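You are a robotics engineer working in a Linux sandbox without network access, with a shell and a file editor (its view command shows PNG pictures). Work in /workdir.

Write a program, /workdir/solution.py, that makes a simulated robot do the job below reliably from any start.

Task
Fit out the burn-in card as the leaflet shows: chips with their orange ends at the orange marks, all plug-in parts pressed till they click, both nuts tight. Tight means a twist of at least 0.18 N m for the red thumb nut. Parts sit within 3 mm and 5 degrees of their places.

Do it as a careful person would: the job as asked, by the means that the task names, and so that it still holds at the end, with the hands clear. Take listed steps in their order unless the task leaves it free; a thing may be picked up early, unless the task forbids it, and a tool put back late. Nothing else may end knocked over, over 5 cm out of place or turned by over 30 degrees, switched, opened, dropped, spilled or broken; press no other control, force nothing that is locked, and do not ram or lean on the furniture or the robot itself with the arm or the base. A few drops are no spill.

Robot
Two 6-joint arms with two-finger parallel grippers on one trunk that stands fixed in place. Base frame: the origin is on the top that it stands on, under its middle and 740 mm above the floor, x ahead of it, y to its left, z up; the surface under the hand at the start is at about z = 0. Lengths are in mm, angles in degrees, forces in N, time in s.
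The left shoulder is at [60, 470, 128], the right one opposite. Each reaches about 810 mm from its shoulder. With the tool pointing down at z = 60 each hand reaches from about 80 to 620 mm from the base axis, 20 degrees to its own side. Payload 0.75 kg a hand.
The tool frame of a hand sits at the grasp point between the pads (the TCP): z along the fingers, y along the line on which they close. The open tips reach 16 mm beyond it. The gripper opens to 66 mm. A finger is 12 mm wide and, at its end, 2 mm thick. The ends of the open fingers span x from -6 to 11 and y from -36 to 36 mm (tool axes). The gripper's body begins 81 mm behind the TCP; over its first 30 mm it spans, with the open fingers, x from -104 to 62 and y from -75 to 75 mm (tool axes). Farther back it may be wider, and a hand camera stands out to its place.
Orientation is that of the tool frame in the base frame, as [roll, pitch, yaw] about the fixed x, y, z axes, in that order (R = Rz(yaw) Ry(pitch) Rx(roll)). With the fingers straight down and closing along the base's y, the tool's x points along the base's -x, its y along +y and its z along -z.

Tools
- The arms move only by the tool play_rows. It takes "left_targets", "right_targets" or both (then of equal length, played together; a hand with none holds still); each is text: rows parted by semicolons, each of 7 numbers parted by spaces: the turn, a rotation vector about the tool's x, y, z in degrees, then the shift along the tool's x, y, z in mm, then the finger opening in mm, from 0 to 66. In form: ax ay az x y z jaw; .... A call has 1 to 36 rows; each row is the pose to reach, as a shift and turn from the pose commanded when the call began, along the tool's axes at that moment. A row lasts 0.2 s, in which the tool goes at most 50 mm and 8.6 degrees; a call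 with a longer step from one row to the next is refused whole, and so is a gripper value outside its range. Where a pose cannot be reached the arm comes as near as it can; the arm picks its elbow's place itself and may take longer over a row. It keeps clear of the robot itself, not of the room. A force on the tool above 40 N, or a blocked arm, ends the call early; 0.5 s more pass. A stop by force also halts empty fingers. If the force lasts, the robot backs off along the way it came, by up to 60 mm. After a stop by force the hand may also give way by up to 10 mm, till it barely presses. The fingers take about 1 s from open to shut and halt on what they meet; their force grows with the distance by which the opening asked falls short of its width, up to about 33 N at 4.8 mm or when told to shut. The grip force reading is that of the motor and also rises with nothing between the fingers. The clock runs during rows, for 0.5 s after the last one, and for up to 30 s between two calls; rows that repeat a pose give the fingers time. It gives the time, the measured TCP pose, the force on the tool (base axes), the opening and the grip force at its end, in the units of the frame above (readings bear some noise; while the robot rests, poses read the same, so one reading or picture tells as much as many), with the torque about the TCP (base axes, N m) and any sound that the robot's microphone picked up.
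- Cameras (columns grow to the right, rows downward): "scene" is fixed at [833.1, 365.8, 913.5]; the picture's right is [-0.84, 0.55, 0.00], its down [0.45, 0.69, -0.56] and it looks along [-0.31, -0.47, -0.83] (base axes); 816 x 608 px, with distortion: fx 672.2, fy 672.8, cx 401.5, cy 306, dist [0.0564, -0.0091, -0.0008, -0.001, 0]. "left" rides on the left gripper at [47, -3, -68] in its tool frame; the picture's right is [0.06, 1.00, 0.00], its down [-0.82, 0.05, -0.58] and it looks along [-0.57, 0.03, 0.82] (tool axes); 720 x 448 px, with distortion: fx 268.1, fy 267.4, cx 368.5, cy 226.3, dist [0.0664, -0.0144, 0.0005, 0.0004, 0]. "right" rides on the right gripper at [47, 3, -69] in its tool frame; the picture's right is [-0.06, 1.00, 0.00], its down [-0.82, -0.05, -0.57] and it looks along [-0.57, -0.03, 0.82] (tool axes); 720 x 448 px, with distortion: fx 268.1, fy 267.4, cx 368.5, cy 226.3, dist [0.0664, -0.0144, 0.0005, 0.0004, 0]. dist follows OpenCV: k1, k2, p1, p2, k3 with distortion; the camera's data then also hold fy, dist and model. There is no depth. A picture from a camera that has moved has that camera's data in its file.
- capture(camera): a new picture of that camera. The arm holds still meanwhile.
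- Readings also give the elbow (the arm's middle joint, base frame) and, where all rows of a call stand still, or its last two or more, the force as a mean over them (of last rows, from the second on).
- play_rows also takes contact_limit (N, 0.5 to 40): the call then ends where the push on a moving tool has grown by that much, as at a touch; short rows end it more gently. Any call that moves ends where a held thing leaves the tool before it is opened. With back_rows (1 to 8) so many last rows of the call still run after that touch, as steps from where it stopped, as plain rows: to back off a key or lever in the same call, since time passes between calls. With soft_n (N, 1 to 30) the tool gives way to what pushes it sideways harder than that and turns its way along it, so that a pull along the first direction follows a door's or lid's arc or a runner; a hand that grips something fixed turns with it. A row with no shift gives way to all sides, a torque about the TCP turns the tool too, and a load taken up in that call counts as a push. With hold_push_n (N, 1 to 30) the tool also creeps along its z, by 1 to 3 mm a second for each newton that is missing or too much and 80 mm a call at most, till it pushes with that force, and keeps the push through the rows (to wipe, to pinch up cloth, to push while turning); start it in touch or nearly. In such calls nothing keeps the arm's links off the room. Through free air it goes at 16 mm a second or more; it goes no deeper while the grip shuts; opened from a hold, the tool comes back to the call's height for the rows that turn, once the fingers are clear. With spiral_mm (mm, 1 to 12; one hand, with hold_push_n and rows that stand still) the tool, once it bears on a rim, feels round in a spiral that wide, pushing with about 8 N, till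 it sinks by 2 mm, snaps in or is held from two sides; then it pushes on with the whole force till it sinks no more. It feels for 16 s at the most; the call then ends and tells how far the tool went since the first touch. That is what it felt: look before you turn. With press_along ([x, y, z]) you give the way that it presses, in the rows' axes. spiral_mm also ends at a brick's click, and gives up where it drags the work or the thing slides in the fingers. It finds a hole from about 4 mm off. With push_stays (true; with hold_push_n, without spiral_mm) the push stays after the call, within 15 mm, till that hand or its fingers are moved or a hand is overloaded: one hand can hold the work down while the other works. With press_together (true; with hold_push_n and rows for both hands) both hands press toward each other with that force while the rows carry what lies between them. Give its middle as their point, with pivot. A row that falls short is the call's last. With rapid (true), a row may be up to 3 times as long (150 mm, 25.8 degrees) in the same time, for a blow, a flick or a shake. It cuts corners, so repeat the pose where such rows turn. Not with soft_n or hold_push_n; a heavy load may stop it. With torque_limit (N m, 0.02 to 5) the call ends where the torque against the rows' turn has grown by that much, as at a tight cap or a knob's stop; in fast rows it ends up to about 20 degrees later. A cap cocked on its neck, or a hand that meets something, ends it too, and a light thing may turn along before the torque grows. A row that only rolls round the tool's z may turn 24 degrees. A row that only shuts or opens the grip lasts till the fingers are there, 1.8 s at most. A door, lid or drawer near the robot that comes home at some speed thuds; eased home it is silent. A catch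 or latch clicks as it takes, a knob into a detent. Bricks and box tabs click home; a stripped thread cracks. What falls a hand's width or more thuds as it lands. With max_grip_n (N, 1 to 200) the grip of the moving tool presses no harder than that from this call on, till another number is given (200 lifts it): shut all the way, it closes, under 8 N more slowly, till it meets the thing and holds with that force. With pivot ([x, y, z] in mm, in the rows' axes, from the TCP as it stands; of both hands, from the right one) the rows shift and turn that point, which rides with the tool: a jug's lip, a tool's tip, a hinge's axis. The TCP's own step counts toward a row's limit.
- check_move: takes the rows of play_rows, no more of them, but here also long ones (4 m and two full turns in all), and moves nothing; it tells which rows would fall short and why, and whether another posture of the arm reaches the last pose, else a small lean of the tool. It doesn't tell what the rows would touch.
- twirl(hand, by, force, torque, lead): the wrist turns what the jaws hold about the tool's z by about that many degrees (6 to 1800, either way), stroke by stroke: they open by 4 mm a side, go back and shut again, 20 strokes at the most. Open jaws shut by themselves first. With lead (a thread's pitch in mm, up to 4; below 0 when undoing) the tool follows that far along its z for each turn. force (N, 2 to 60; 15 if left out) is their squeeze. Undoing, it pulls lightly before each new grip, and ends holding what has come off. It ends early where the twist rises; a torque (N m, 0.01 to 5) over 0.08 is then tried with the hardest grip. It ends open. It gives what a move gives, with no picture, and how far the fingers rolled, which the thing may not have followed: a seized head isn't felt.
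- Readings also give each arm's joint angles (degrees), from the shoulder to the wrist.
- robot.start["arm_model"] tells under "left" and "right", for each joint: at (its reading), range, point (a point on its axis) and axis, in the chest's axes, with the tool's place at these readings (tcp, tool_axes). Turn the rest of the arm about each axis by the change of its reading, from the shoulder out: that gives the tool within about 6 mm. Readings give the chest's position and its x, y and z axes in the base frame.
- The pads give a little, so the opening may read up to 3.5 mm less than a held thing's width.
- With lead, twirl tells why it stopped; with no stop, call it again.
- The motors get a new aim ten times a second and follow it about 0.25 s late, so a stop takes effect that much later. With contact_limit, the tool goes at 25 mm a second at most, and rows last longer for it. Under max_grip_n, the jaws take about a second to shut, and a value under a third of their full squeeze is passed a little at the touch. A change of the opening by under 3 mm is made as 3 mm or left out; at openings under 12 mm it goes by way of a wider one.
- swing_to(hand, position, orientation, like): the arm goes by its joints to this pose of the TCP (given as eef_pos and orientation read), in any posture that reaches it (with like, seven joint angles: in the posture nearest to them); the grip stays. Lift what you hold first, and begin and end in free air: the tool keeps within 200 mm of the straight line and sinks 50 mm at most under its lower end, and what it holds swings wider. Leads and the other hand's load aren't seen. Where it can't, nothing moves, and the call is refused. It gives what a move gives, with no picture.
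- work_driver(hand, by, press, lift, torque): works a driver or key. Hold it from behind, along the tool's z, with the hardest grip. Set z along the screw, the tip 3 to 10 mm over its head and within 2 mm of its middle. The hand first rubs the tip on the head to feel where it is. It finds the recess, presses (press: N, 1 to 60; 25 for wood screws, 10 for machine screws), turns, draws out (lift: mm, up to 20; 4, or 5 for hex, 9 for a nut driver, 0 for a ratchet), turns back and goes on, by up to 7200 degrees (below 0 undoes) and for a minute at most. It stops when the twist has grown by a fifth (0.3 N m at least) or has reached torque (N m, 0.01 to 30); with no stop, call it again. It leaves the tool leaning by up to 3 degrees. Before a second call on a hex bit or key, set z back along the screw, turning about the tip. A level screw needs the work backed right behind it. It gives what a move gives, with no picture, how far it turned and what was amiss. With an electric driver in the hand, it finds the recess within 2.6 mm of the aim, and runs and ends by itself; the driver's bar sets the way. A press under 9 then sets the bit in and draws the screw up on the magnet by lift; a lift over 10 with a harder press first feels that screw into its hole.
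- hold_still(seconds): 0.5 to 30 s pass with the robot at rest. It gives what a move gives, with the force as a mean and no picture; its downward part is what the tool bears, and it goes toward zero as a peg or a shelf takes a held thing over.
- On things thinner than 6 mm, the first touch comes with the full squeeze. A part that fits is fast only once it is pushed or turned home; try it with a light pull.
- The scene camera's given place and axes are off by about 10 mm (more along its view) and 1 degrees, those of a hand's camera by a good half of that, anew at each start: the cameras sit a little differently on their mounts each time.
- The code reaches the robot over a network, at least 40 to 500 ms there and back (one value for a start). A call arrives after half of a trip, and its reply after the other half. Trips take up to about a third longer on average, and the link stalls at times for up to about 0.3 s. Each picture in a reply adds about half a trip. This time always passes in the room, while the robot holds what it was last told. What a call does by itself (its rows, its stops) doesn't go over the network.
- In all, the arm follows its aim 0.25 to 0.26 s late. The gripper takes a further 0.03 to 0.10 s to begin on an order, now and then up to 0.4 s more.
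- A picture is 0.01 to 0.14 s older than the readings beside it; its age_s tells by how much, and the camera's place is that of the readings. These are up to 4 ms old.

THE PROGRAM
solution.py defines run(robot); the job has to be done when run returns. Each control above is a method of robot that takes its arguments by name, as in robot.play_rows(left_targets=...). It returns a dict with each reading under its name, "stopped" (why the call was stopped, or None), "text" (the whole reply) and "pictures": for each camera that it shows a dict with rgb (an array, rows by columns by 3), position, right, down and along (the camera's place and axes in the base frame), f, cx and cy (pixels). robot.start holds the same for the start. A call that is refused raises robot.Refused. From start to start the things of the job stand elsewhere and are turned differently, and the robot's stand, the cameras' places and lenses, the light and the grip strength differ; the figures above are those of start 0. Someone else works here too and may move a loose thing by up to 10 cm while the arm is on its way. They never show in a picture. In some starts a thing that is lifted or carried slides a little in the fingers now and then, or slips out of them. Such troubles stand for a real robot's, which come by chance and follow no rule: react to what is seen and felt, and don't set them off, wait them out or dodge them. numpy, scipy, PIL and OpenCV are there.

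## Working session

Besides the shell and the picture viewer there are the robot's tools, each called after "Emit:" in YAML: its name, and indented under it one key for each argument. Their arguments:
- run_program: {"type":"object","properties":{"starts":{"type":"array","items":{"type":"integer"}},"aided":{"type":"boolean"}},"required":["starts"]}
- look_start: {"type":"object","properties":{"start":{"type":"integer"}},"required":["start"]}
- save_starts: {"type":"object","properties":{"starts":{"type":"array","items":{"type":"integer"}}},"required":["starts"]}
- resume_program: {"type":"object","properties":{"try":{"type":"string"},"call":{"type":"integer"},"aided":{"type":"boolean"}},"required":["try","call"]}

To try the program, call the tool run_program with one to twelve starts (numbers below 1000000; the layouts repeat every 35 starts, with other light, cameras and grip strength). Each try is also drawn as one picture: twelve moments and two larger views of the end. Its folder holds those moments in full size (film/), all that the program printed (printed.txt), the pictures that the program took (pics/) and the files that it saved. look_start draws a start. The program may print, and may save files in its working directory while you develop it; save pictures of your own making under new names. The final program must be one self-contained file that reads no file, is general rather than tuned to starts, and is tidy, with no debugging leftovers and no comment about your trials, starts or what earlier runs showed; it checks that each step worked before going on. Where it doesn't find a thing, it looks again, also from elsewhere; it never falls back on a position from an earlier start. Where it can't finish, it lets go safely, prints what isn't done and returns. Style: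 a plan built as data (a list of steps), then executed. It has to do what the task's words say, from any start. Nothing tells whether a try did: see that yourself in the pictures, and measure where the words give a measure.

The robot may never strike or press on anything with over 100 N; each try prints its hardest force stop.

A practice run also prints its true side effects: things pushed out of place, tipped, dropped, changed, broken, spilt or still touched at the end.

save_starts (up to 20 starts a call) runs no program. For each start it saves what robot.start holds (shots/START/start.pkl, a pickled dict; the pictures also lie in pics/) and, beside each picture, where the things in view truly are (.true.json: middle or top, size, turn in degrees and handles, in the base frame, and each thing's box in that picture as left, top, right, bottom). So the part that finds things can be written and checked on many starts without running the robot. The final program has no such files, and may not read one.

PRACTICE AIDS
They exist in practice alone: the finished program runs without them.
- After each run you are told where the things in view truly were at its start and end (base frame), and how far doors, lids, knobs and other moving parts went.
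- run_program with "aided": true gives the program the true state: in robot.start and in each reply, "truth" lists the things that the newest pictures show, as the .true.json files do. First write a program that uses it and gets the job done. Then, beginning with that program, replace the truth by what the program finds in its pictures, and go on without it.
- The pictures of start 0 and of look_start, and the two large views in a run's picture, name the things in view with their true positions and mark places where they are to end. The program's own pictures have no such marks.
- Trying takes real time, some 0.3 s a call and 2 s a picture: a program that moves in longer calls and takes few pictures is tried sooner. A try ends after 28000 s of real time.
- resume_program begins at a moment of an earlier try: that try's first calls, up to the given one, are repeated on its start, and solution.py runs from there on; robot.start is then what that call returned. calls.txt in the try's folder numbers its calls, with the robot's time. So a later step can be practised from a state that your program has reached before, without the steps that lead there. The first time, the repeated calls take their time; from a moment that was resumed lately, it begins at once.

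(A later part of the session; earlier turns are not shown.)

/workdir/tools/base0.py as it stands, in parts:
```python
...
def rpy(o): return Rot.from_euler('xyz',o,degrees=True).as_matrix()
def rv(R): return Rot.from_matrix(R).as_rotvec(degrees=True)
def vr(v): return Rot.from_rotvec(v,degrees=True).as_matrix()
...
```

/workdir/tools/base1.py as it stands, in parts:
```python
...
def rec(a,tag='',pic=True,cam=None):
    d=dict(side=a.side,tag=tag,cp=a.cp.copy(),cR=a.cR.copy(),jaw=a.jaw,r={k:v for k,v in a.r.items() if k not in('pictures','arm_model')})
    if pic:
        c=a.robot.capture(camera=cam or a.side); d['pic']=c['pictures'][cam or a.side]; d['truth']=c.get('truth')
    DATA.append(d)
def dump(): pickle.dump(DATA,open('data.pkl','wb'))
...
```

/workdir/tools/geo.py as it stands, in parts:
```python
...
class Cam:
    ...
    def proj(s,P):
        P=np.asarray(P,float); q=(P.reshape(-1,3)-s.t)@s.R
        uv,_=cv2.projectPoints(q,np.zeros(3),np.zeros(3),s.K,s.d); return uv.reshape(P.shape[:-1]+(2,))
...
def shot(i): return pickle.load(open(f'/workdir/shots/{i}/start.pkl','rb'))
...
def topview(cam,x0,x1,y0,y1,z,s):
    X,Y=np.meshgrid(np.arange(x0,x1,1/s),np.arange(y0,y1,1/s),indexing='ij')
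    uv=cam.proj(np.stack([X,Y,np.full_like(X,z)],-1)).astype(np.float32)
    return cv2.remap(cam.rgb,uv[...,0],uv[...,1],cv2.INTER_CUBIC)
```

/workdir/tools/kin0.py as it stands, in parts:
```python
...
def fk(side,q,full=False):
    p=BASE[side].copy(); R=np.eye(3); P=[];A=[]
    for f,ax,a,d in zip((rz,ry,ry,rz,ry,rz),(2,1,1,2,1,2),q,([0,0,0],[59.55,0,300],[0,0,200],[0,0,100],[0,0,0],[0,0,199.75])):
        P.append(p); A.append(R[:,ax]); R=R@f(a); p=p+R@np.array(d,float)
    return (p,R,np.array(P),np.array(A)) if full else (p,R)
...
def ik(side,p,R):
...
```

View /workdir/view/a.png

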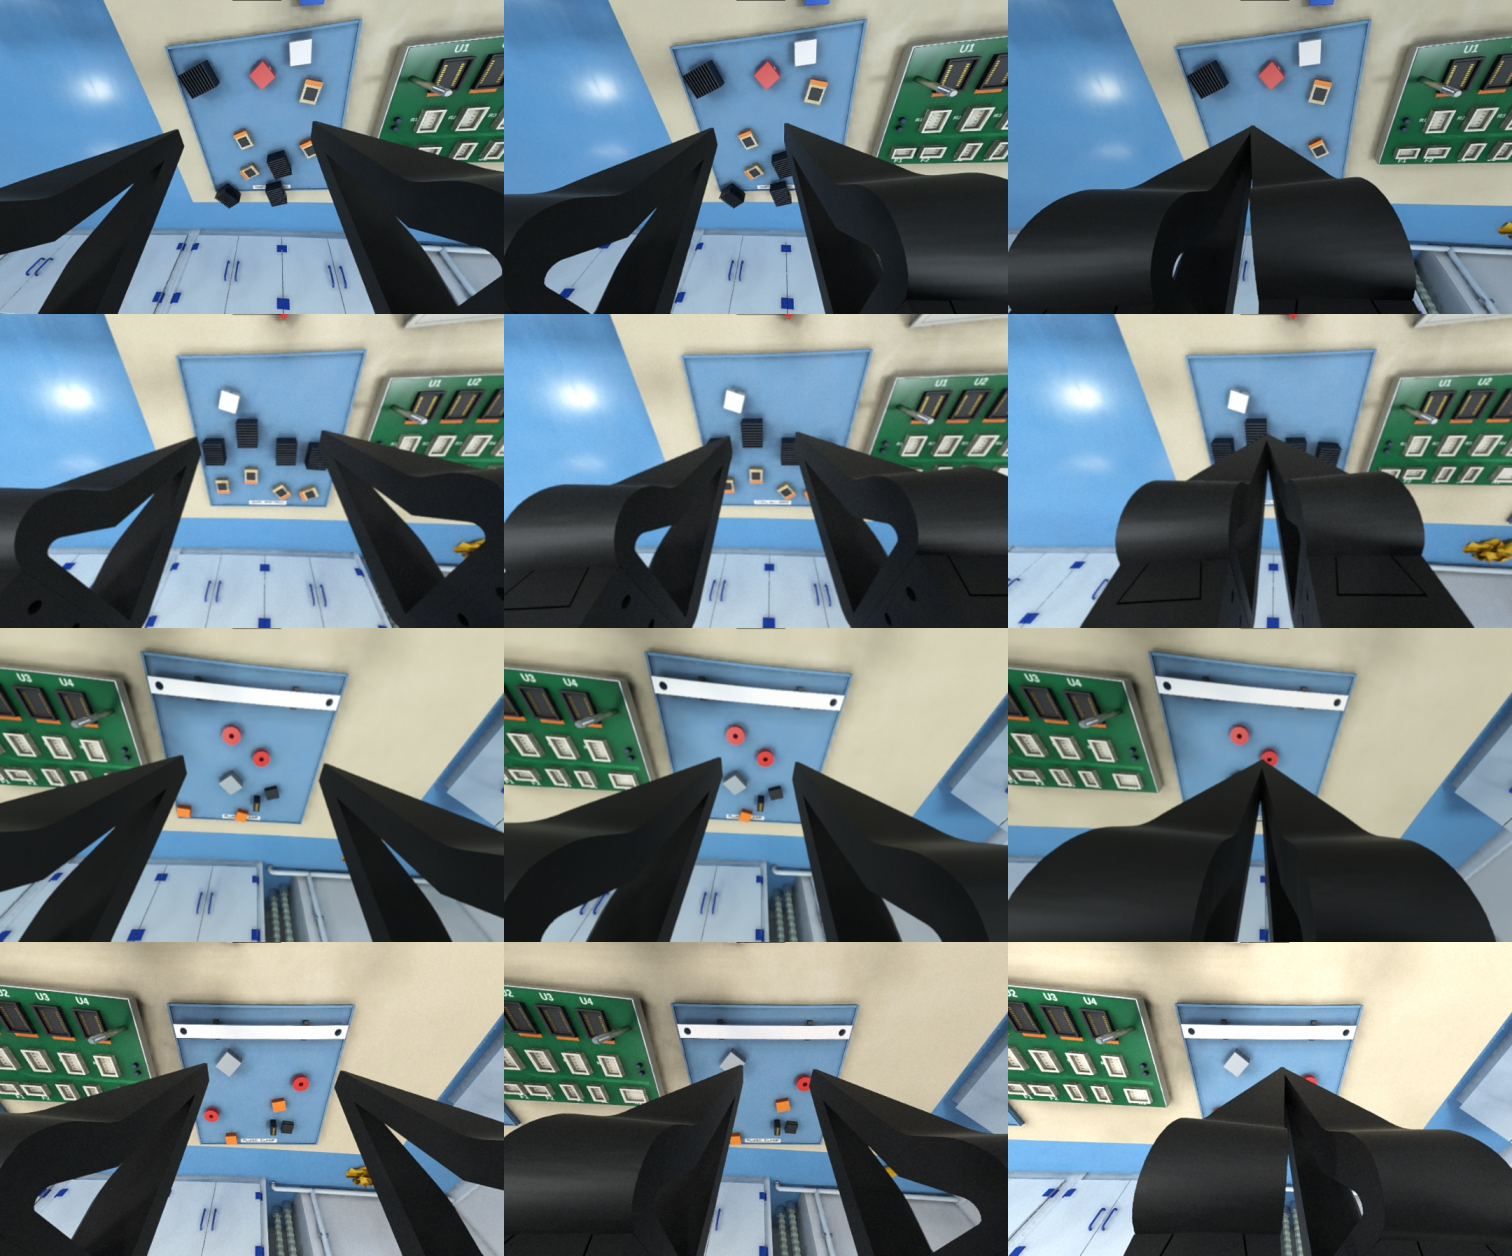

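```bash
cd /workdir; cat > /tmp/t.py <<'EOF'
import pickle,cv2,numpy as np
D=pickle.load(open('runs/005_start8/data.pkl','rb')); E=pickle.load(open('runs/005_start12/data.pkl','rb'))
g=lambda d:cv2.resize(d['pic']['rgb'][:,:,::-1],None,fx=.5,fy=.5,interpolation=cv2.INTER_AREA)
cv2.imwrite('view/a.png',np.vstack([np.hstack([g(D[8+4*k+i]) for i in range(4)]) for k in range(4)]))
EOF
python3 /tmp/t.py
```

```text
(no output)
```

View /workdir/view/a.png

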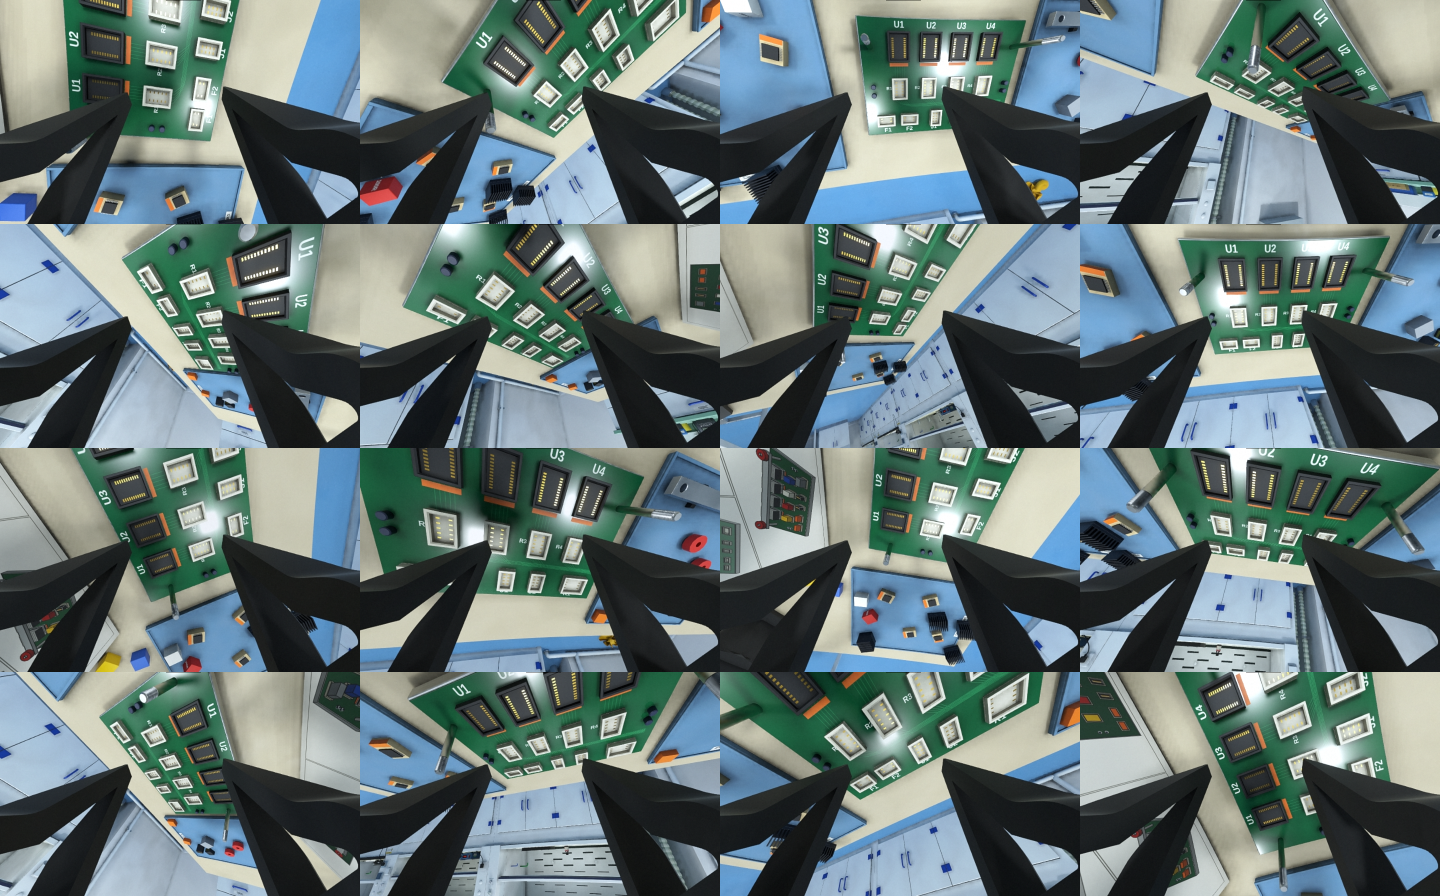

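```bash
cd /workdir; cat > /tmp/t.py <<'EOF'
import sys; sys.path.insert(0,'tools')
from geo import *
D=pickle.load(open('runs/005_start8/data.pkl','rb'))
im=D[10]['pic']['rgb'][:,:,::-1]
cv2.imwrite('view/a.png',cv2.resize(im[10:290,250:700],None,fx=3,fy=3,interpolation=cv2.INTER_CUBIC))
im=D[8+14]['pic']['rgb'][:,:,::-1]
cv2.imwrite('view/b.png',cv2.resize(im[0:260,150:700],None,fx=2.5,fy=2.5,interpolation=cv2.INTER_CUBIC))
EOF
python3 /tmp/t.py
```

```text
(no output)
```

View /workdir/view/a.png

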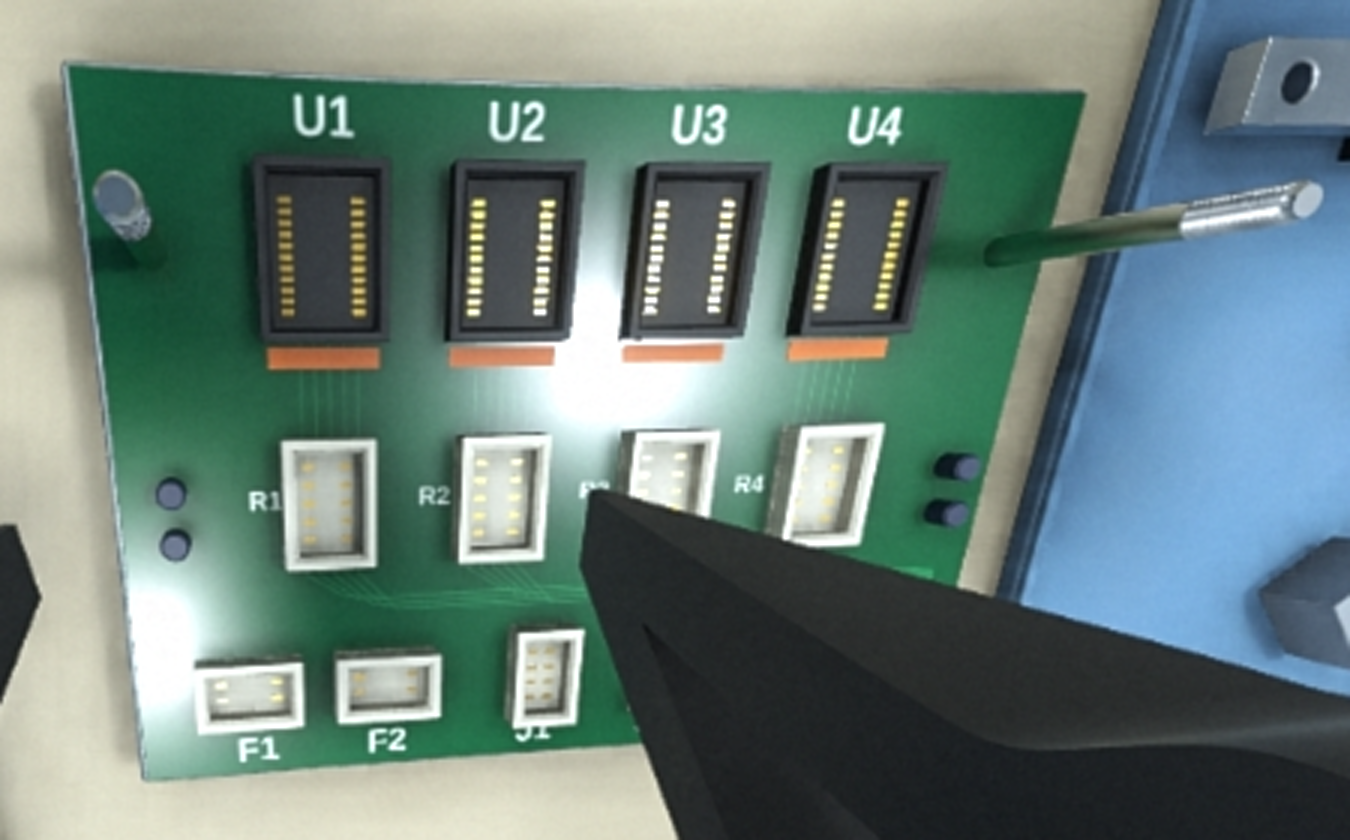

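View /workdir/view/b.png

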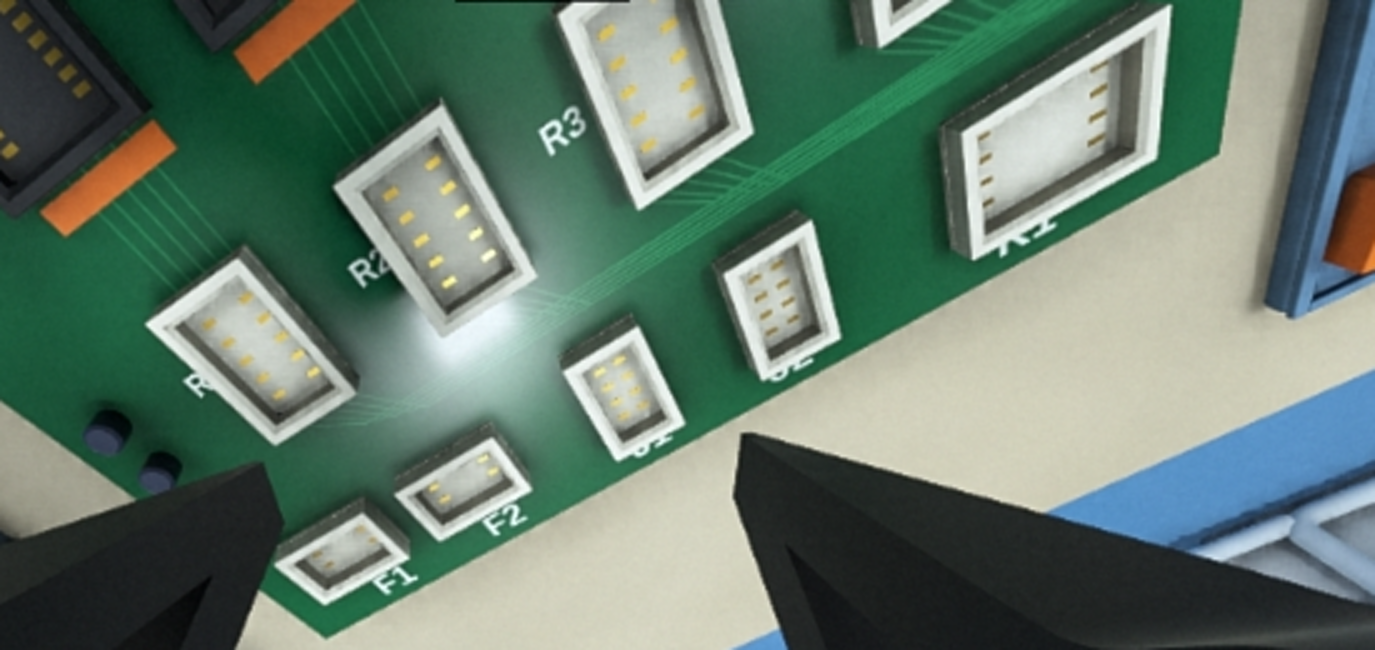

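```bash
cd /workdir; cat > /tmp/t.py <<'EOF'
import sys; sys.path.insert(0,'tools')
from geo import *
np.set_printoptions(precision=1,suppress=True,linewidth=200)
c=Cam(shot(0)['pictures']['scene'])
uv=(np.array([[485,528],[783,385],[1085,735],[763,912]])+.5)/3.2-.5+[170,90]
P=np.array([[95,-135,12],[-95,-135,12],[-95,135,12],[95,135,12.]])
ok,r,t=cv2.solvePnP(P,uv,c.K,c.d); R=cv2.Rodrigues(r)[0]; c.R=R.T; c.t=(-R.T@t).ravel()
print(c.t+[475,-170,0], c.proj(P)-uv)
v=topview(c,-110,110,-150,150,20,4)[:,:,::-1].copy()
for x in range(-100,101,20): cv2.line(v,(0,(x+110)*4),(20,(x+110)*4),(0,0,255)); cv2.putText(v,str(x),(22,(x+110)*4+4),0,.4,(0,0,255))
for y in range(-140,141,20): cv2.line(v,((y+150)*4,0),((y+150)*4,20),(0,0,255)); cv2.putText(v,str(y),((y+150)*4-10,32),0,.4,(0,0,255))
cv2.imwrite('view/a.png',v)
EOF
python3 /tmp/t.py
```

```text
[857.6 349.4 906.6] [[-0.4 -0.2]
 [ 0.6  0.3]
 [-0.4 -0.4]
 [ 0.3  0.3]]
```

View /workdir/view/a.png

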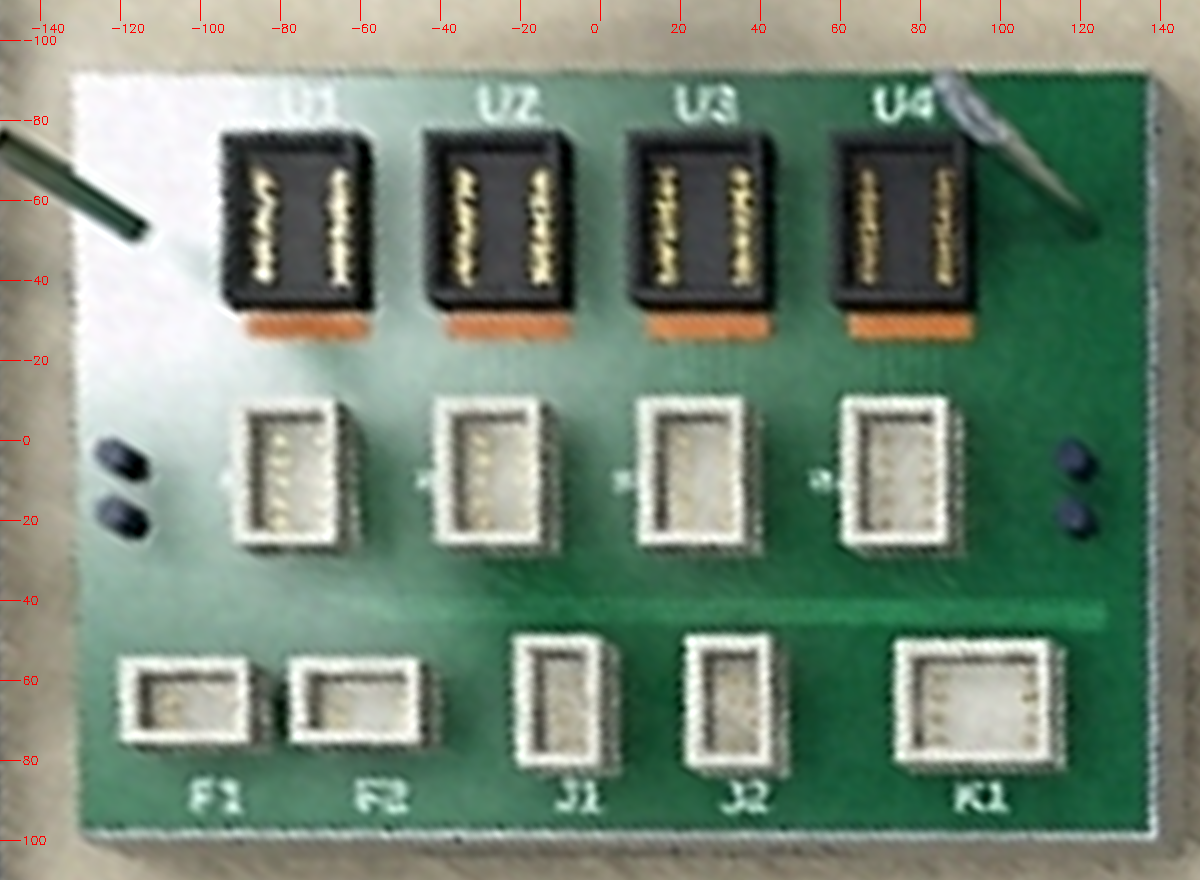

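```bash
cd /workdir; cat > tools/ba.py <<'EOF'
import sys; sys.path.insert(0,'/workdir/tools')
from geo import *
from scipy.optimize import least_squares
from scipy.ndimage import map_coordinates
np.set_printoptions(precision=2,suppress=True,linewidth=200)
ZB=14.
names=['hw','hb','ux','uy','ul','uw','rx','ry','rl','rw','fx','f1','f2','fl','fw','jx','j1','j2','jl','jw','kx','ky','kl','kw','ox','ol','ow']
G0=dict(hw=8,hb=6,ux=-55,uy=50,ul=42,uw=34,rx=8,ry=50,rl=37,rw=27,fx=65,f1=-103,f2=-60,fl=22,fw=33,jx=65,j1=-10,j2=33,jl=33,jw=22,kx=65,ky=93,kl=31,kw=39,ox=-29.5,ol=6,ow=30)
def rects(g):
    o=[]
    for k in (-1.5,-.5,.5,1.5):
        o+=[('b',g['ux'],k*g['uy'],g['ul'],g['uw'],g['hb']),('w',g['rx'],k*g['ry'],g['rl'],g['rw'],g['hw']),('o',g['ox'],k*g['uy'],g['ol'],g['ow'],0)]
    o+=[('w',g['fx'],g[k],g['fl'],g['fw'],g['hw']) for k in('f1','f2')]+[('w',g['jx'],g[k],g['jl'],g['jw'],g['hw']) for k in('j1','j2')]+[('w',g['kx'],g['ky'],g['kl'],g['kw'],g['hw']),('p',0,0,190,270,0)]
    return o
W={'w':np.array([.5,0,.5]),'b':np.array([0,-1.,0]),'o':np.array([1.,-.5,-.5]),'p':np.array([-1.,1,0])}
def model(g,eye,facing=None):
    P=[];T=[];N=[];C=[];F=[]
    for kind,x,y,l,w,h in rects(g):
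        for n in ([1,0],[-1,0],[0,1],[0,-1]):
            n=np.array(n+[0.]); t=np.array([-n[1],n[0],0]); c=np.array([x,y,ZB+h])+n*[l/2,w/2,0]
            f=(eye-c)@n>0 if facing is None else facing[len(F)]; F.append(f)
            if kind=='b' and f: c[2]=ZB
            m={'p':24,'o':3 if n[0] else 1}.get(kind,4)
            for s in (np.arange(m)+.5)/m-.5:
                P.append(c+t*s*.85*(w if n[0] else l)); T.append(t); N.append(n); C.append(W[kind]*(0 if (kind=='p' and f) or (kind=='o' and n[0]<0) else 1))
    return np.array(P),np.array(T),np.array(N),np.array(C),F
def measure(cam,img,ok,P,T,N,C,r):
    uv=cam.proj(P); t=cam.proj(P+T*.5)-uv; t/=np.linalg.norm(t,axis=1)[:,None]; n=np.c_[-t[:,1],t[:,0]]
    n*=np.sign(((cam.proj(P+N*.5)-uv)*n).sum(1))[:,None]
    s=np.arange(-r-1,r+1.01,.5); prof=0
    for k in (-1.5,0,1.5):
        q=(uv[:,None]+n[:,None]*s[None,:,None]+k*t[:,None]).astype(np.float32)
        prof=prof+cv2.remap(img,q[...,0],q[...,1],cv2.INTER_LINEAR)/3
    good=cv2.remap(ok,q[...,0],q[...,1],cv2.INTER_NEAREST).min(1)>0
    v=(prof*C[:,None]).sum(2); d=v[:,:-2]-v[:,2:]; s=s[1:-1]
    i=np.clip((d*np.exp(-.5*(s/(r*1.))**2)).argmax(1),1,len(s)-2); a=np.arange(len(P))
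    for _ in range(2): i=np.clip(i+(d[a,i+1]>d[a,i])-(d[a,i-1]>d[a,i])*1,1,len(s)-2)
    y0,y1,y2=d[a,i-1],d[a,i],d[a,i+1]; off=s[i]+.5*np.clip(.5*(y0-y2)/np.minimum(y0-2*y1+y2,-1e-6),-1,1)
    good&=(y1>4)&(y1>=y0)&(y1>=y2)&((P-cam.t)@cam.R[:,2]>20)&(np.abs(((P-cam.t)@cam.R)[:,:2]).max(1)<1.6*((P-cam.t)@cam.R[:,2]))
    return uv+n*off[:,None],n,good
def moved(cam,x):
    import copy; c=copy.copy(cam); c.R=Rot.from_rotvec(x[3:]).as_matrix()@cam.R; c.t=cam.t+x[:3]; return c
def fingermask(rgb):
    d=(cv2.GaussianBlur(rgb,(0,0),1).max(2)<62).astype(np.uint8); n,l=cv2.connectedComponents(cv2.erode(d,np.ones((5,5))))
    m=np.isin(l,[k for k in np.unique(l[-1]) if k]); return (cv2.dilate(m.astype(np.uint8),np.ones((9,9)))==0).astype(np.uint8)
def track(cam,g,radii=(12,8,5,3,2)):
    img=cv2.GaussianBlur(cam.rgb.astype(np.float32),(0,0),.7); ok=fingermask(cam.rgb)
    for r in radii:
        P,T,N,C,F=model(g,cam.t); uv,n,good=measure(cam,img,ok,P,T,N,C,r)
        if good.sum()<20: return cam,0,None
        f=lambda x:((moved(cam,x).proj(P[good])-uv[good])*n[good]).sum(1)
        s=least_squares(f,np.zeros(6),loss='cauchy',f_scale=r/4,x_scale=[1,1,1,.005,.005,.005],max_nfev=8); cam=moved(cam,s.x)
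    return cam,(np.abs(s.fun)<.7).sum(),(uv,n,good,F)
def coarse(cam,g):
    best=None
    for a in (-4,0,4):
      for b in (-4,0,4):
        c=moved(cam,np.r_[0,0,0,cam.R@np.radians([a,b,0])]); o=track(c,g,(14,10,6,3))
        if best is None or o[1]>best[1]: best=o
    return track(best[0],g,(4,3,2,2))
def draw(cam,g):
    im=cam.rgb[:,:,::-1].copy(); P=model(g,cam.t)[0]
    for u in cam.proj(P):
        if np.abs(u).max()<2000: cv2.circle(im,(int(u[0]*16),int(u[1]*16)),16,(0,0,255),-1,cv2.LINE_AA,4)
    return im
if __name__=='__main__':
    V=[]
    for run in ('005_start8','005_start12'):
        for d in pickle.load(open(f'/workdir/runs/{run}/data.pkl','rb')):
            if d['tag']!='card': continue
            c=Cam(d['pic']); c.t=c.t-[425,-20,0]; c2,n,_=coarse(c,G0)
            V.append(dict(run=run,d=d,c0=c,c=c2,n=n)); print(run,d['side'],n,c2.t-c.t,Rot.from_matrix(c2.R@c.R.T).as_rotvec(degrees=True),flush=True)
    pickle.dump(V,open('/tmp/V.pkl','wb'))
EOF
time python3 tools/ba.py | awk 'NR%3==0'
```

```text
005_start8 right 151 [-5.51 11.57 -6.28] [-5.08 -1.81 -1.67]
005_start8 right 129 [-9.2   7.07 -8.54] [-3.66 -1.59 -1.28]
005_start8 right 96 [ 4.79  2.86 -5.61] [-2.6  -1.34 -0.84]
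005_start8 right 133 [-1.12  9.99 -6.26] [-1.94 -2.3  -1.62]
005_start8 right 102 [ -5.12  12.43 -13.91] [-4.07 -4.55 -2.2 ]
005_start8 left 159 [  0.36   2.06 -11.08] [-1.57 -0.08  0.63]
005_start8 left 160 [-1.31  2.02 -9.87] [0.64 0.48 1.42]
005_start8 left 123 [-1.93 -0.11 -9.88] [-0.46  0.2   0.88]
005_start8 left 89 [ -8.3    0.08 -16.57] [-0.53 -2.83  0.93]
005_start8 left 144 [ -3.89  -0.95 -13.49] [ 0.05 -2.01  1.5 ]
005_start12 right 70 [-3.17  5.26  1.47] [-2.99 -0.6   2.73]
005_start12 right 103 [  0.27 -10.9   -0.08] [-2.52 -0.2   2.22]
005_start12 right 136 [-6.61  1.33 -8.79] [-4.27 -2.35  0.72]
005_start12 right 111 [ 2.64 -7.54  0.71] [-1.83 -0.5   1.92]
005_start12 right 161 [  5.85 -12.03   4.83] [-1.49  0.7   2.56]
005_start12 right 91 [ 0.72 -3.06  1.23] [-2.82  0.11  2.98]
005_start12 left 155 [-8.59  1.45  0.98] [-0.29  0.28  0.89]
005_start12 left 148 [ 1.18 -4.89 -2.75] [-0.4   1.02  0.75]
005_start12 left 109 [ 5.93  1.71 -1.48] [0.65 0.72 0.67]
005_start12 left 90 [ 4.46 -2.64 -1.66] [0.56 0.42 1.26]
005_start12 left 132 [ 1.   -3.27 -1.43] [ 0.3  -0.01  0.88]
real	0m42.060s
user	0m40.182s
sys	0m1.942s
```

```bash
cd /workdir; cat > tools/ba2.py <<'EOF'
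from ba import *
from scipy.sparse import lil_matrix
V=[v for v in pickle.load(open('/tmp/V.pkl','rb')) if v['n']>60]; print(len(V))
g=dict(G0)
for it in range(4):
    for v in V: v['c'],v['n'],v['m']=track(v['c'],g,(3,2))
    # alternate: linearised joint solve
    A=[];B=[];x0=np.array([g[k] for k in names]); H=np.zeros((len(x0),)*2); b=np.zeros(len(x0)); rs=[]
    for v in V:
        uv,n,good,F=v['m']; c=v['c']
        res=lambda x,y:((moved(c,y).proj(model(dict(zip(names,x)),c.t,F)[0][good])-uv[good])*n[good]).sum(1)
        r=res(x0,np.zeros(6)); Jg=np.array([(res(x0+.01*e,np.zeros(6))-r)/.01 for e in np.eye(len(x0))]).T; Jc=np.array([(res(x0,1e-4*e)-r)/1e-4 for e in np.eye(6)]).T
        w=1/np.sqrt(1+(r/.5)**2); Jg*=w[:,None]; Jc*=w[:,None]; Pn=np.eye(len(r))-Jc@np.linalg.pinv(Jc)
        H+=Jg.T@Pn@Jg; b+=Jg.T@Pn@(r*w); rs+=list(r)
    x=x0-np.linalg.solve(H+.1*np.eye(len(x0)),b); g=dict(zip(names,x)); print(np.median(np.abs(rs)),{k:round(float(v),2) for k,v in g.items()})
pickle.dump((V,g),open('/tmp/V2.pkl','wb'))
cv2.imwrite('/workdir/view/a.png',np.vstack([np.hstack([draw(V[i]['c'],g)[:300] for i in r]) for r in ((1,4),(9,13),(20,40))]))
EOF
cd tools; time python3 ba2.py
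```

```text
64
0.4613755260198814 {'hw': 8.88, 'hb': 5.89, 'ux': -54.98, 'uy': 50.34, 'ul': 42.11, 'uw': 34.15, 'rx': 8.16, 'ry': 50.37, 'rl': 36.74, 'rw': 26.66, 'fx': 65.23, 'f1': -102.24, 'f2': -59.43, 'fl': 21.73, 'fw': 32.67, 'jx': 65.27, 'j1': -8.92, 'j2': 33.7, 'jl': 32.87, 'jw': 21.58, 'kx': 65.23, 'ky': 94.09, 'kl': 30.83, 'kw': 38.65, 'ox': -29.71, 'ol': 5.87, 'ow': 30.51}
0.33150686494831444 {'hw': 9.07, 'hb': 5.68, 'ux': -55.14, 'uy': 50.73, 'ul': 42.46, 'uw': 34.45, 'rx': 8.36, 'ry': 50.74, 'rl': 36.68, 'rw': 26.43, 'fx': 65.48, 'f1': -101.99, 'f2': -59.2, 'fl': 21.61, 'fw': 32.58, 'jx': 65.53, 'j1': -8.37, 'j2': 34.33, 'jl': 32.8, 'jw': 21.45, 'kx': 65.52, 'ky': 95.19, 'kl': 30.8, 'kw': 38.7, 'ox': -29.98, 'ol': 5.73, 'ow': 30.94}
0.230903261924281 {'hw': 9.07, 'hb': 5.66, 'ux': -55.44, 'uy': 50.92, 'ul': 42.75, 'uw': 34.6, 'rx': 8.38, 'ry': 50.9, 'rl': 36.7, 'rw': 26.37, 'fx': 65.57, 'f1': -101.96, 'f2': -59.16, 'fl': 21.59, 'fw': 32.56, 'jx': 65.61, 'j1': -8.2, 'j2': 34.62, 'jl': 32.79, 'jw': 21.42, 'kx': 65.63, 'ky': 95.73, 'kl': 30.83, 'kw': 38.79, 'ox': -30.3, 'ol': 5.61, 'ow': 31.1}
0.1899444228642143 {'hw': 9.04, 'hb': 5.76, 'ux': -55.69, 'uy': 50.99, 'ul': 42.83, 'uw': 34.65, 'rx': 8.32, 'ry': 50.96, 'rl': 36.72, 'rw': 26.37, 'fx': 65.57, 'f1': -101.98, 'f2': -59.16, 'fl': 21.61, 'fw': 32.55, 'jx': 65.6, 'j1': -8.16, 'j2': 34.71, 'jl': 32.81, 'jw': 21.42, 'kx': 65.63, 'ky': 95.9, 'kl': 30.87, 'kw': 38.78, 'ox': -30.54, 'ol': 5.54, 'ow': 31.17}
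real	0m33.046s
user	0m44.350s
sys	0m0.972s
```

View /workdir/view/a.png

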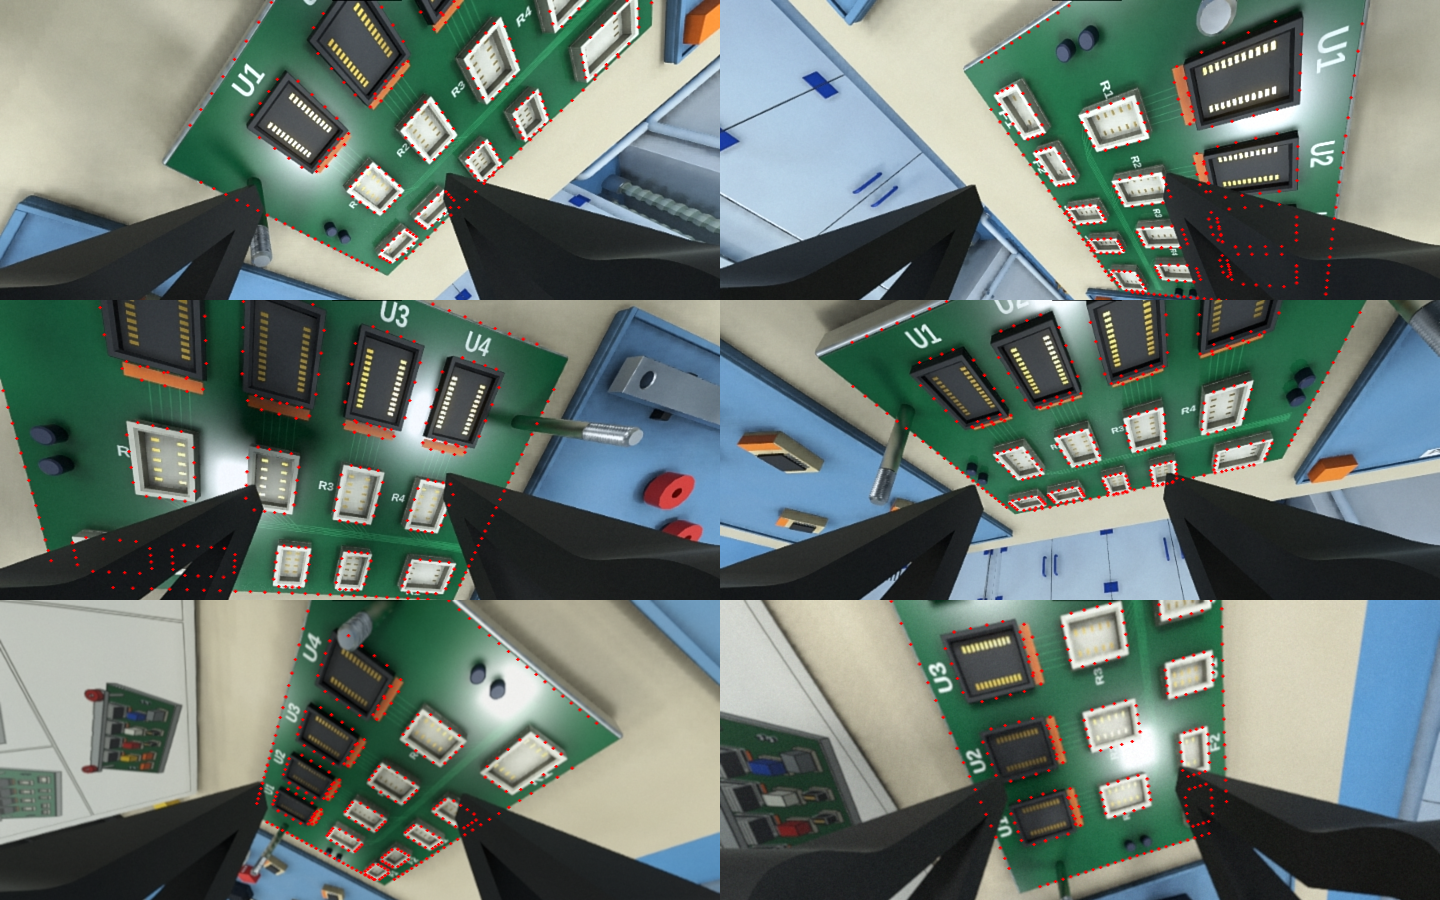

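```bash
cd /workdir/tools; sed -i "s/'ox','ol','ow'\]/'ox','ol','ow','pl','pw']/; s/'ux','uy','ul'/'ux','ul'/; s/('p',0,0,190,270,0)/('p',0,0,g['pl'],g['pw'],0)/; s/^G0=.*/G0=dict(hw=9,hb=6,ux=-55,uy=50,ul=42,uw=34,rx=8,ry=50,rl=36,rw=26,fx=64,f1=-100,f2=-58,fl=21,fw=32,jx=64,j1=-8,j2=34,jl=32,jw=21,kx=64,ky=94,kl=30,kw=38,ox=-30,ol=5.5,ow=30,pl=187,pw=266)/" ba.py; sed -i "s/g=dict(zip(names,x));/g=dict(zip(names,x),uy=50);/; s/model(dict(zip(names,x)),/model(dict(zip(names,x),uy=50),/; s#/tmp/V.pkl','rb')) if#/tmp/V2.pkl','rb'))[0] if#; s/(3,2))/(5,3,2))/" ba2.py; python3 ba2.py | tail -2
```

```text
0.16444591644014034 {'hw': 8.62, 'hb': 5.73, 'ux': -54.68, 'ul': 41.97, 'uw': 34.01, 'rx': 8.19, 'ry': 49.95, 'rl': 35.88, 'rw': 25.83, 'fx': 64.09, 'f1': -99.84, 'f2': -57.92, 'fl': 21.08, 'fw': 31.86, 'jx': 64.1, 'j1': -8.0, 'j2': 33.98, 'jl': 31.95, 'jw': 20.96, 'kx': 64.15, 'ky': 93.92, 'kl': 30.1, 'kw': 37.92, 'ox': -30.09, 'ol': 5.47, 'ow': 30.55, 'pl': 184.89, 'pw': 264.52, 'uy': 50.0}
0.16401024166387118 {'hw': 8.6, 'hb': 5.74, 'ux': -54.68, 'ul': 41.95, 'uw': 34.01, 'rx': 8.2, 'ry': 49.95, 'rl': 35.88, 'rw': 25.83, 'fx': 64.1, 'f1': -99.84, 'f2': -57.92, 'fl': 21.08, 'fw': 31.86, 'jx': 64.11, 'j1': -8.0, 'j2': 33.98, 'jl': 31.96, 'jw': 20.96, 'kx': 64.16, 'ky': 93.92, 'kl': 30.1, 'kw': 37.92, 'ox': -30.11, 'ol': 5.48, 'ow': 30.57, 'pl': 184.84, 'pw': 264.48, 'uy': 50.0}
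```

```bash
cd /workdir/tools; cat base0.py kin0.py > k.py; cat > cal.py <<'EOF'
from ba import *
from k import *
np.set_printoptions(precision=2,suppress=True,linewidth=200)
V,g=pickle.load(open('/tmp/V2.pkl','rb'))
M={'right':(np.array([47.05,2.75,-68.7]),),'left':(np.array([47.2,-2.7,-67.6]),)}
def grav(side,q):
    p,R,P,A=fk(side,q,True); o=np.zeros(6)
    parts=[(1,(P[1]+P[2])/2,.8),(2,(P[2]+P[3])/2,.35),(3,(P[3]+P[4])/2,.4),(4,P[4]+R[:,2]*45,.12),(5,P[4]+R@[-10,0,100],.7)]
    for k,c,m in parts:
        o[:k+1]+=(np.cross(c-P[:k+1],[0,0,-9.81*m])*A[:k+1]).sum(1)/1000
    return o
for run in ('005_start8','005_start12'):
  for side in ('right','left'):
    S=[v for v in V if v['run']==run and v['d']['side']==side and v['n']>70]
    Q=np.array([ik(side,v['d']['r'][side+'_eef_pos'],rpy(v['d']['r'][side+'_orientation'])) for v in S])
    QC=np.array([ik(side,v['d']['cp'],v['d']['cR']) for v in S]); G=np.array([grav(side,q) for q in Q])
    Rm=Rot.from_matrix([rpy(v['d']['r'][side+'_orientation']).T@v['c0'].R for v in S]).mean().as_matrix()
    tm=np.mean([rpy(v['d']['r'][side+'_orientation']).T@(v['c0'].t+[425,-20,0]-v['d']['r'][side+'_eef_pos']) for v in S],0)
    if run.endswith('8'): print(side,tm,Rot.from_matrix(Rm).as_rotvec(degrees=True))
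    def res(x,mode):
        o=[]
        for v,q,qc,gq in zip(S,Q,QC,G):
            dq=x[:6]+(mode>0)*x[13:19]*gq+(mode>1)*x[19:25]*np.tanh(gq/.05)+(mode>2)*x[25:31]*np.sign(qc-q)
            p,R=fk(side,q+dq); t=p+R@(tm+x[6:9]); Rc=R@vr(x[9:12])@Rm
            tt=v['c'].t+[425,-20,x[12]]
            # error of the card point in view, and of the turn
            c=np.array([425,-20,14+x[12]]); c2=t+Rc@v['c'].R.T@(c-tt)
            o+=[*(c2-c),*(rv(Rc@v['c'].R.T)*4)]
        return np.r_[o,x[:6]/5,x[6:9]/8,x[9:12]/.6,x[12]/5,x[13:]/3]
    for mode in (0,1,2,3):
        s=least_squares(res,np.zeros(31),args=(mode,),loss='soft_l1'); r=s.fun[:6*len(S)].reshape(-1,6)
        print(run,side,len(S),mode,'rms',r[:,:3].std(0),r[:,3:].std(0)/4,'off',s.x[:6],'mnt',s.x[6:12],'z',s.x[12].round(1))
        if mode: print('      ',s.x[13:13+6*mode])
EOF
python3 cal.py
```

```text
right [ 46.99   2.69 -68.75] [-26.91 -28.5   90.22]
005_start8 right 16 0 rms [0.52 0.55 0.87] [0.1  0.1  0.13] off [ 1.03  0.91 -0.65 -3.58  0.8   2.71] mnt [ 1.16  7.6   2.49  0.51 -0.43  0.01] z 3.5
005_start8 right 16 1 rms [0.39 0.45 0.31] [0.14 0.09 0.14] off [ 1.03  1.64 -0.94 -3.56  0.75  2.72] mnt [ 1.19  7.38  2.07  0.53 -0.45  0.01] z 3.4
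       [-0.   -0.08  0.06 -0.13  0.19 -0.07]
005_start8 right 16 2 rms [0.4  0.45 0.31] [0.14 0.08 0.14] off [ 1.03  1.23 -0.63 -3.57  0.73  2.73] mnt [ 1.18  7.38  2.08  0.53 -0.44  0.01] z 3.3
       [ 0.   -0.09  0.04  0.    0.11 -0.01  0.    0.43 -0.23 -0.03  0.02 -0.02]
005_start8 right 16 3 rms [0.36 0.39 0.26] [0.16 0.08 0.11] off [ 1.02  1.19 -0.03 -3.56  0.74  2.73] mnt [ 1.3   7.36  1.97  0.55 -0.43  0.01] z 3.4
       [-0.   -0.08 -0.19  0.01  0.15 -0.02  0.    0.42 -0.01 -0.02  0.03  0.02  0.   -0.02 -0.03  0.05 -0.04  0.07]
left [ 47.45  -2.64 -67.86] [-28.13 -26.5   83.63]
005_start8 left 16 0 rms [0.18 0.16 0.46] [0.09 0.1  0.09] off [-0.29  0.03 -0.01  0.76 -0.06 -1.86] mnt [ 1.81  2.27  4.98  0.31 -0.02 -0.04] z 7.9
005_start8 left 16 1 rms [0.16 0.18 0.38] [0.08 0.09 0.08] off [-0.27  0.17 -1.3   0.74 -0.01 -1.86] mnt [ 1.83  2.25  4.24  0.29 -0.01 -0.04] z 8.4
       [-0.   -0.01  0.33 -0.2  -0.51 -0.51]
005_start8 left 16 2 rms [0.17 0.18 0.37] [0.08 0.09 0.08] off [-0.28  0.11 -1.23  0.73  0.01 -1.88] mnt [ 1.82  2.26  4.27  0.29 -0.01 -0.04] z 8.2
       [-0.   -0.01  0.43 -0.13 -0.46  0.01 -0.    0.04 -0.43 -0.02 -0.06 -0.08]
005_start8 left 16 3 rms [0.17 0.16 0.36] [0.07 0.09 0.07] off [-0.28  0.08 -1.21  0.74 -0.02 -1.9 ] mnt [ 1.82  2.28  4.42  0.29 -0.01 -0.04] z 7.9
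       [ 0.   -0.01  0.43 -0.09 -0.43  0.02  0.    0.03 -0.43 -0.01 -0.07 -0.22  0.   -0.03  0.01  0.03  0.01  0.07]
005_start12 right 16 0 rms [0.89 2.33 1.27] [0.15 0.23 0.15] off [-0.21  0.78 -0.54 -1.11  1.56 -2.72] mnt [ 3.52 -0.87 -4.22 -0.27 -1.09 -0.03] z 1.2
005_start12 right 16 1 rms [0.68 2.34 0.32] [0.22 0.19 0.15] off [-0.21  2.11 -1.55 -1.1   1.5  -2.7 ] mnt [ 3.61 -1.19 -5.98 -0.24 -1.09 -0.03] z 1.3
       [-0.   -0.15  0.24 -0.42 -0.36 -0.86]
005_start12 right 16 2 rms [0.65 2.35 0.31] [0.22 0.19 0.16] off [-0.21  1.58 -1.21 -1.1   1.47 -2.68] mnt [ 3.62 -1.2  -6.02 -0.23 -1.09 -0.03] z 1.1
       [-0.   -0.15  0.27 -0.55 -0.39 -0.04  0.    0.55 -0.43  0.03 -0.01 -0.22]
005_start12 right 16 3 rms [0.67 2.22 0.35] [0.23 0.17 0.16] off [-0.24  1.2  -1.18 -1.13  1.54 -2.7 ] mnt [ 3.68 -1.   -5.76 -0.24 -1.08 -0.03] z 1.0
       [-0.   -0.14  0.26 -0.06 -0.56 -0.04 -0.    0.43 -0.42 -0.02 -0.01 -0.2   0.03 -0.43  0.01  0.09 -0.04  0.03]
005_start12 left 16 0 rms [0.36 0.53 0.64] [0.08 0.13 0.19] off [ 0.42 -0.08  0.23 -0.79  0.26 -0.69] mnt [ 1.29 -7.18 -0.07 -0.09 -0.52  0.01] z 5.5
005_start12 left 16 1 rms [0.37 0.51 0.47] [0.09 0.11 0.18] off [ 0.43  0.46 -1.09 -0.81  0.34 -0.68] mnt [ 1.31 -7.15 -1.05 -0.1  -0.49  0.01] z 6.0
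       [ 0.   -0.06  0.33 -0.25 -0.65  0.55]
005_start12 left 16 2 rms [0.35 0.51 0.45] [0.1  0.11 0.18] off [ 0.44  0.31 -1.07 -0.82  0.4  -0.64] mnt [ 1.32 -7.13 -0.99 -0.1  -0.5   0.02] z 6.1
       [ 0.   -0.05  0.42 -0.41 -0.49 -0.08  0.    0.11 -0.38  0.05 -0.08  0.11]
005_start12 left 16 3 rms [0.36 0.43 0.46] [0.11 0.09 0.13] off [ 0.44  0.24 -0.8  -0.82  0.31 -0.67] mnt [ 1.38 -7.12 -0.96 -0.11 -0.48  0.01] z 5.8
       [-0.   -0.05  0.33 -0.38 -0.49 -0.01 -0.    0.08 -0.29  0.07 -0.04 -0.03  0.01 -0.08  0.02  0.06  0.03  0.12]
```

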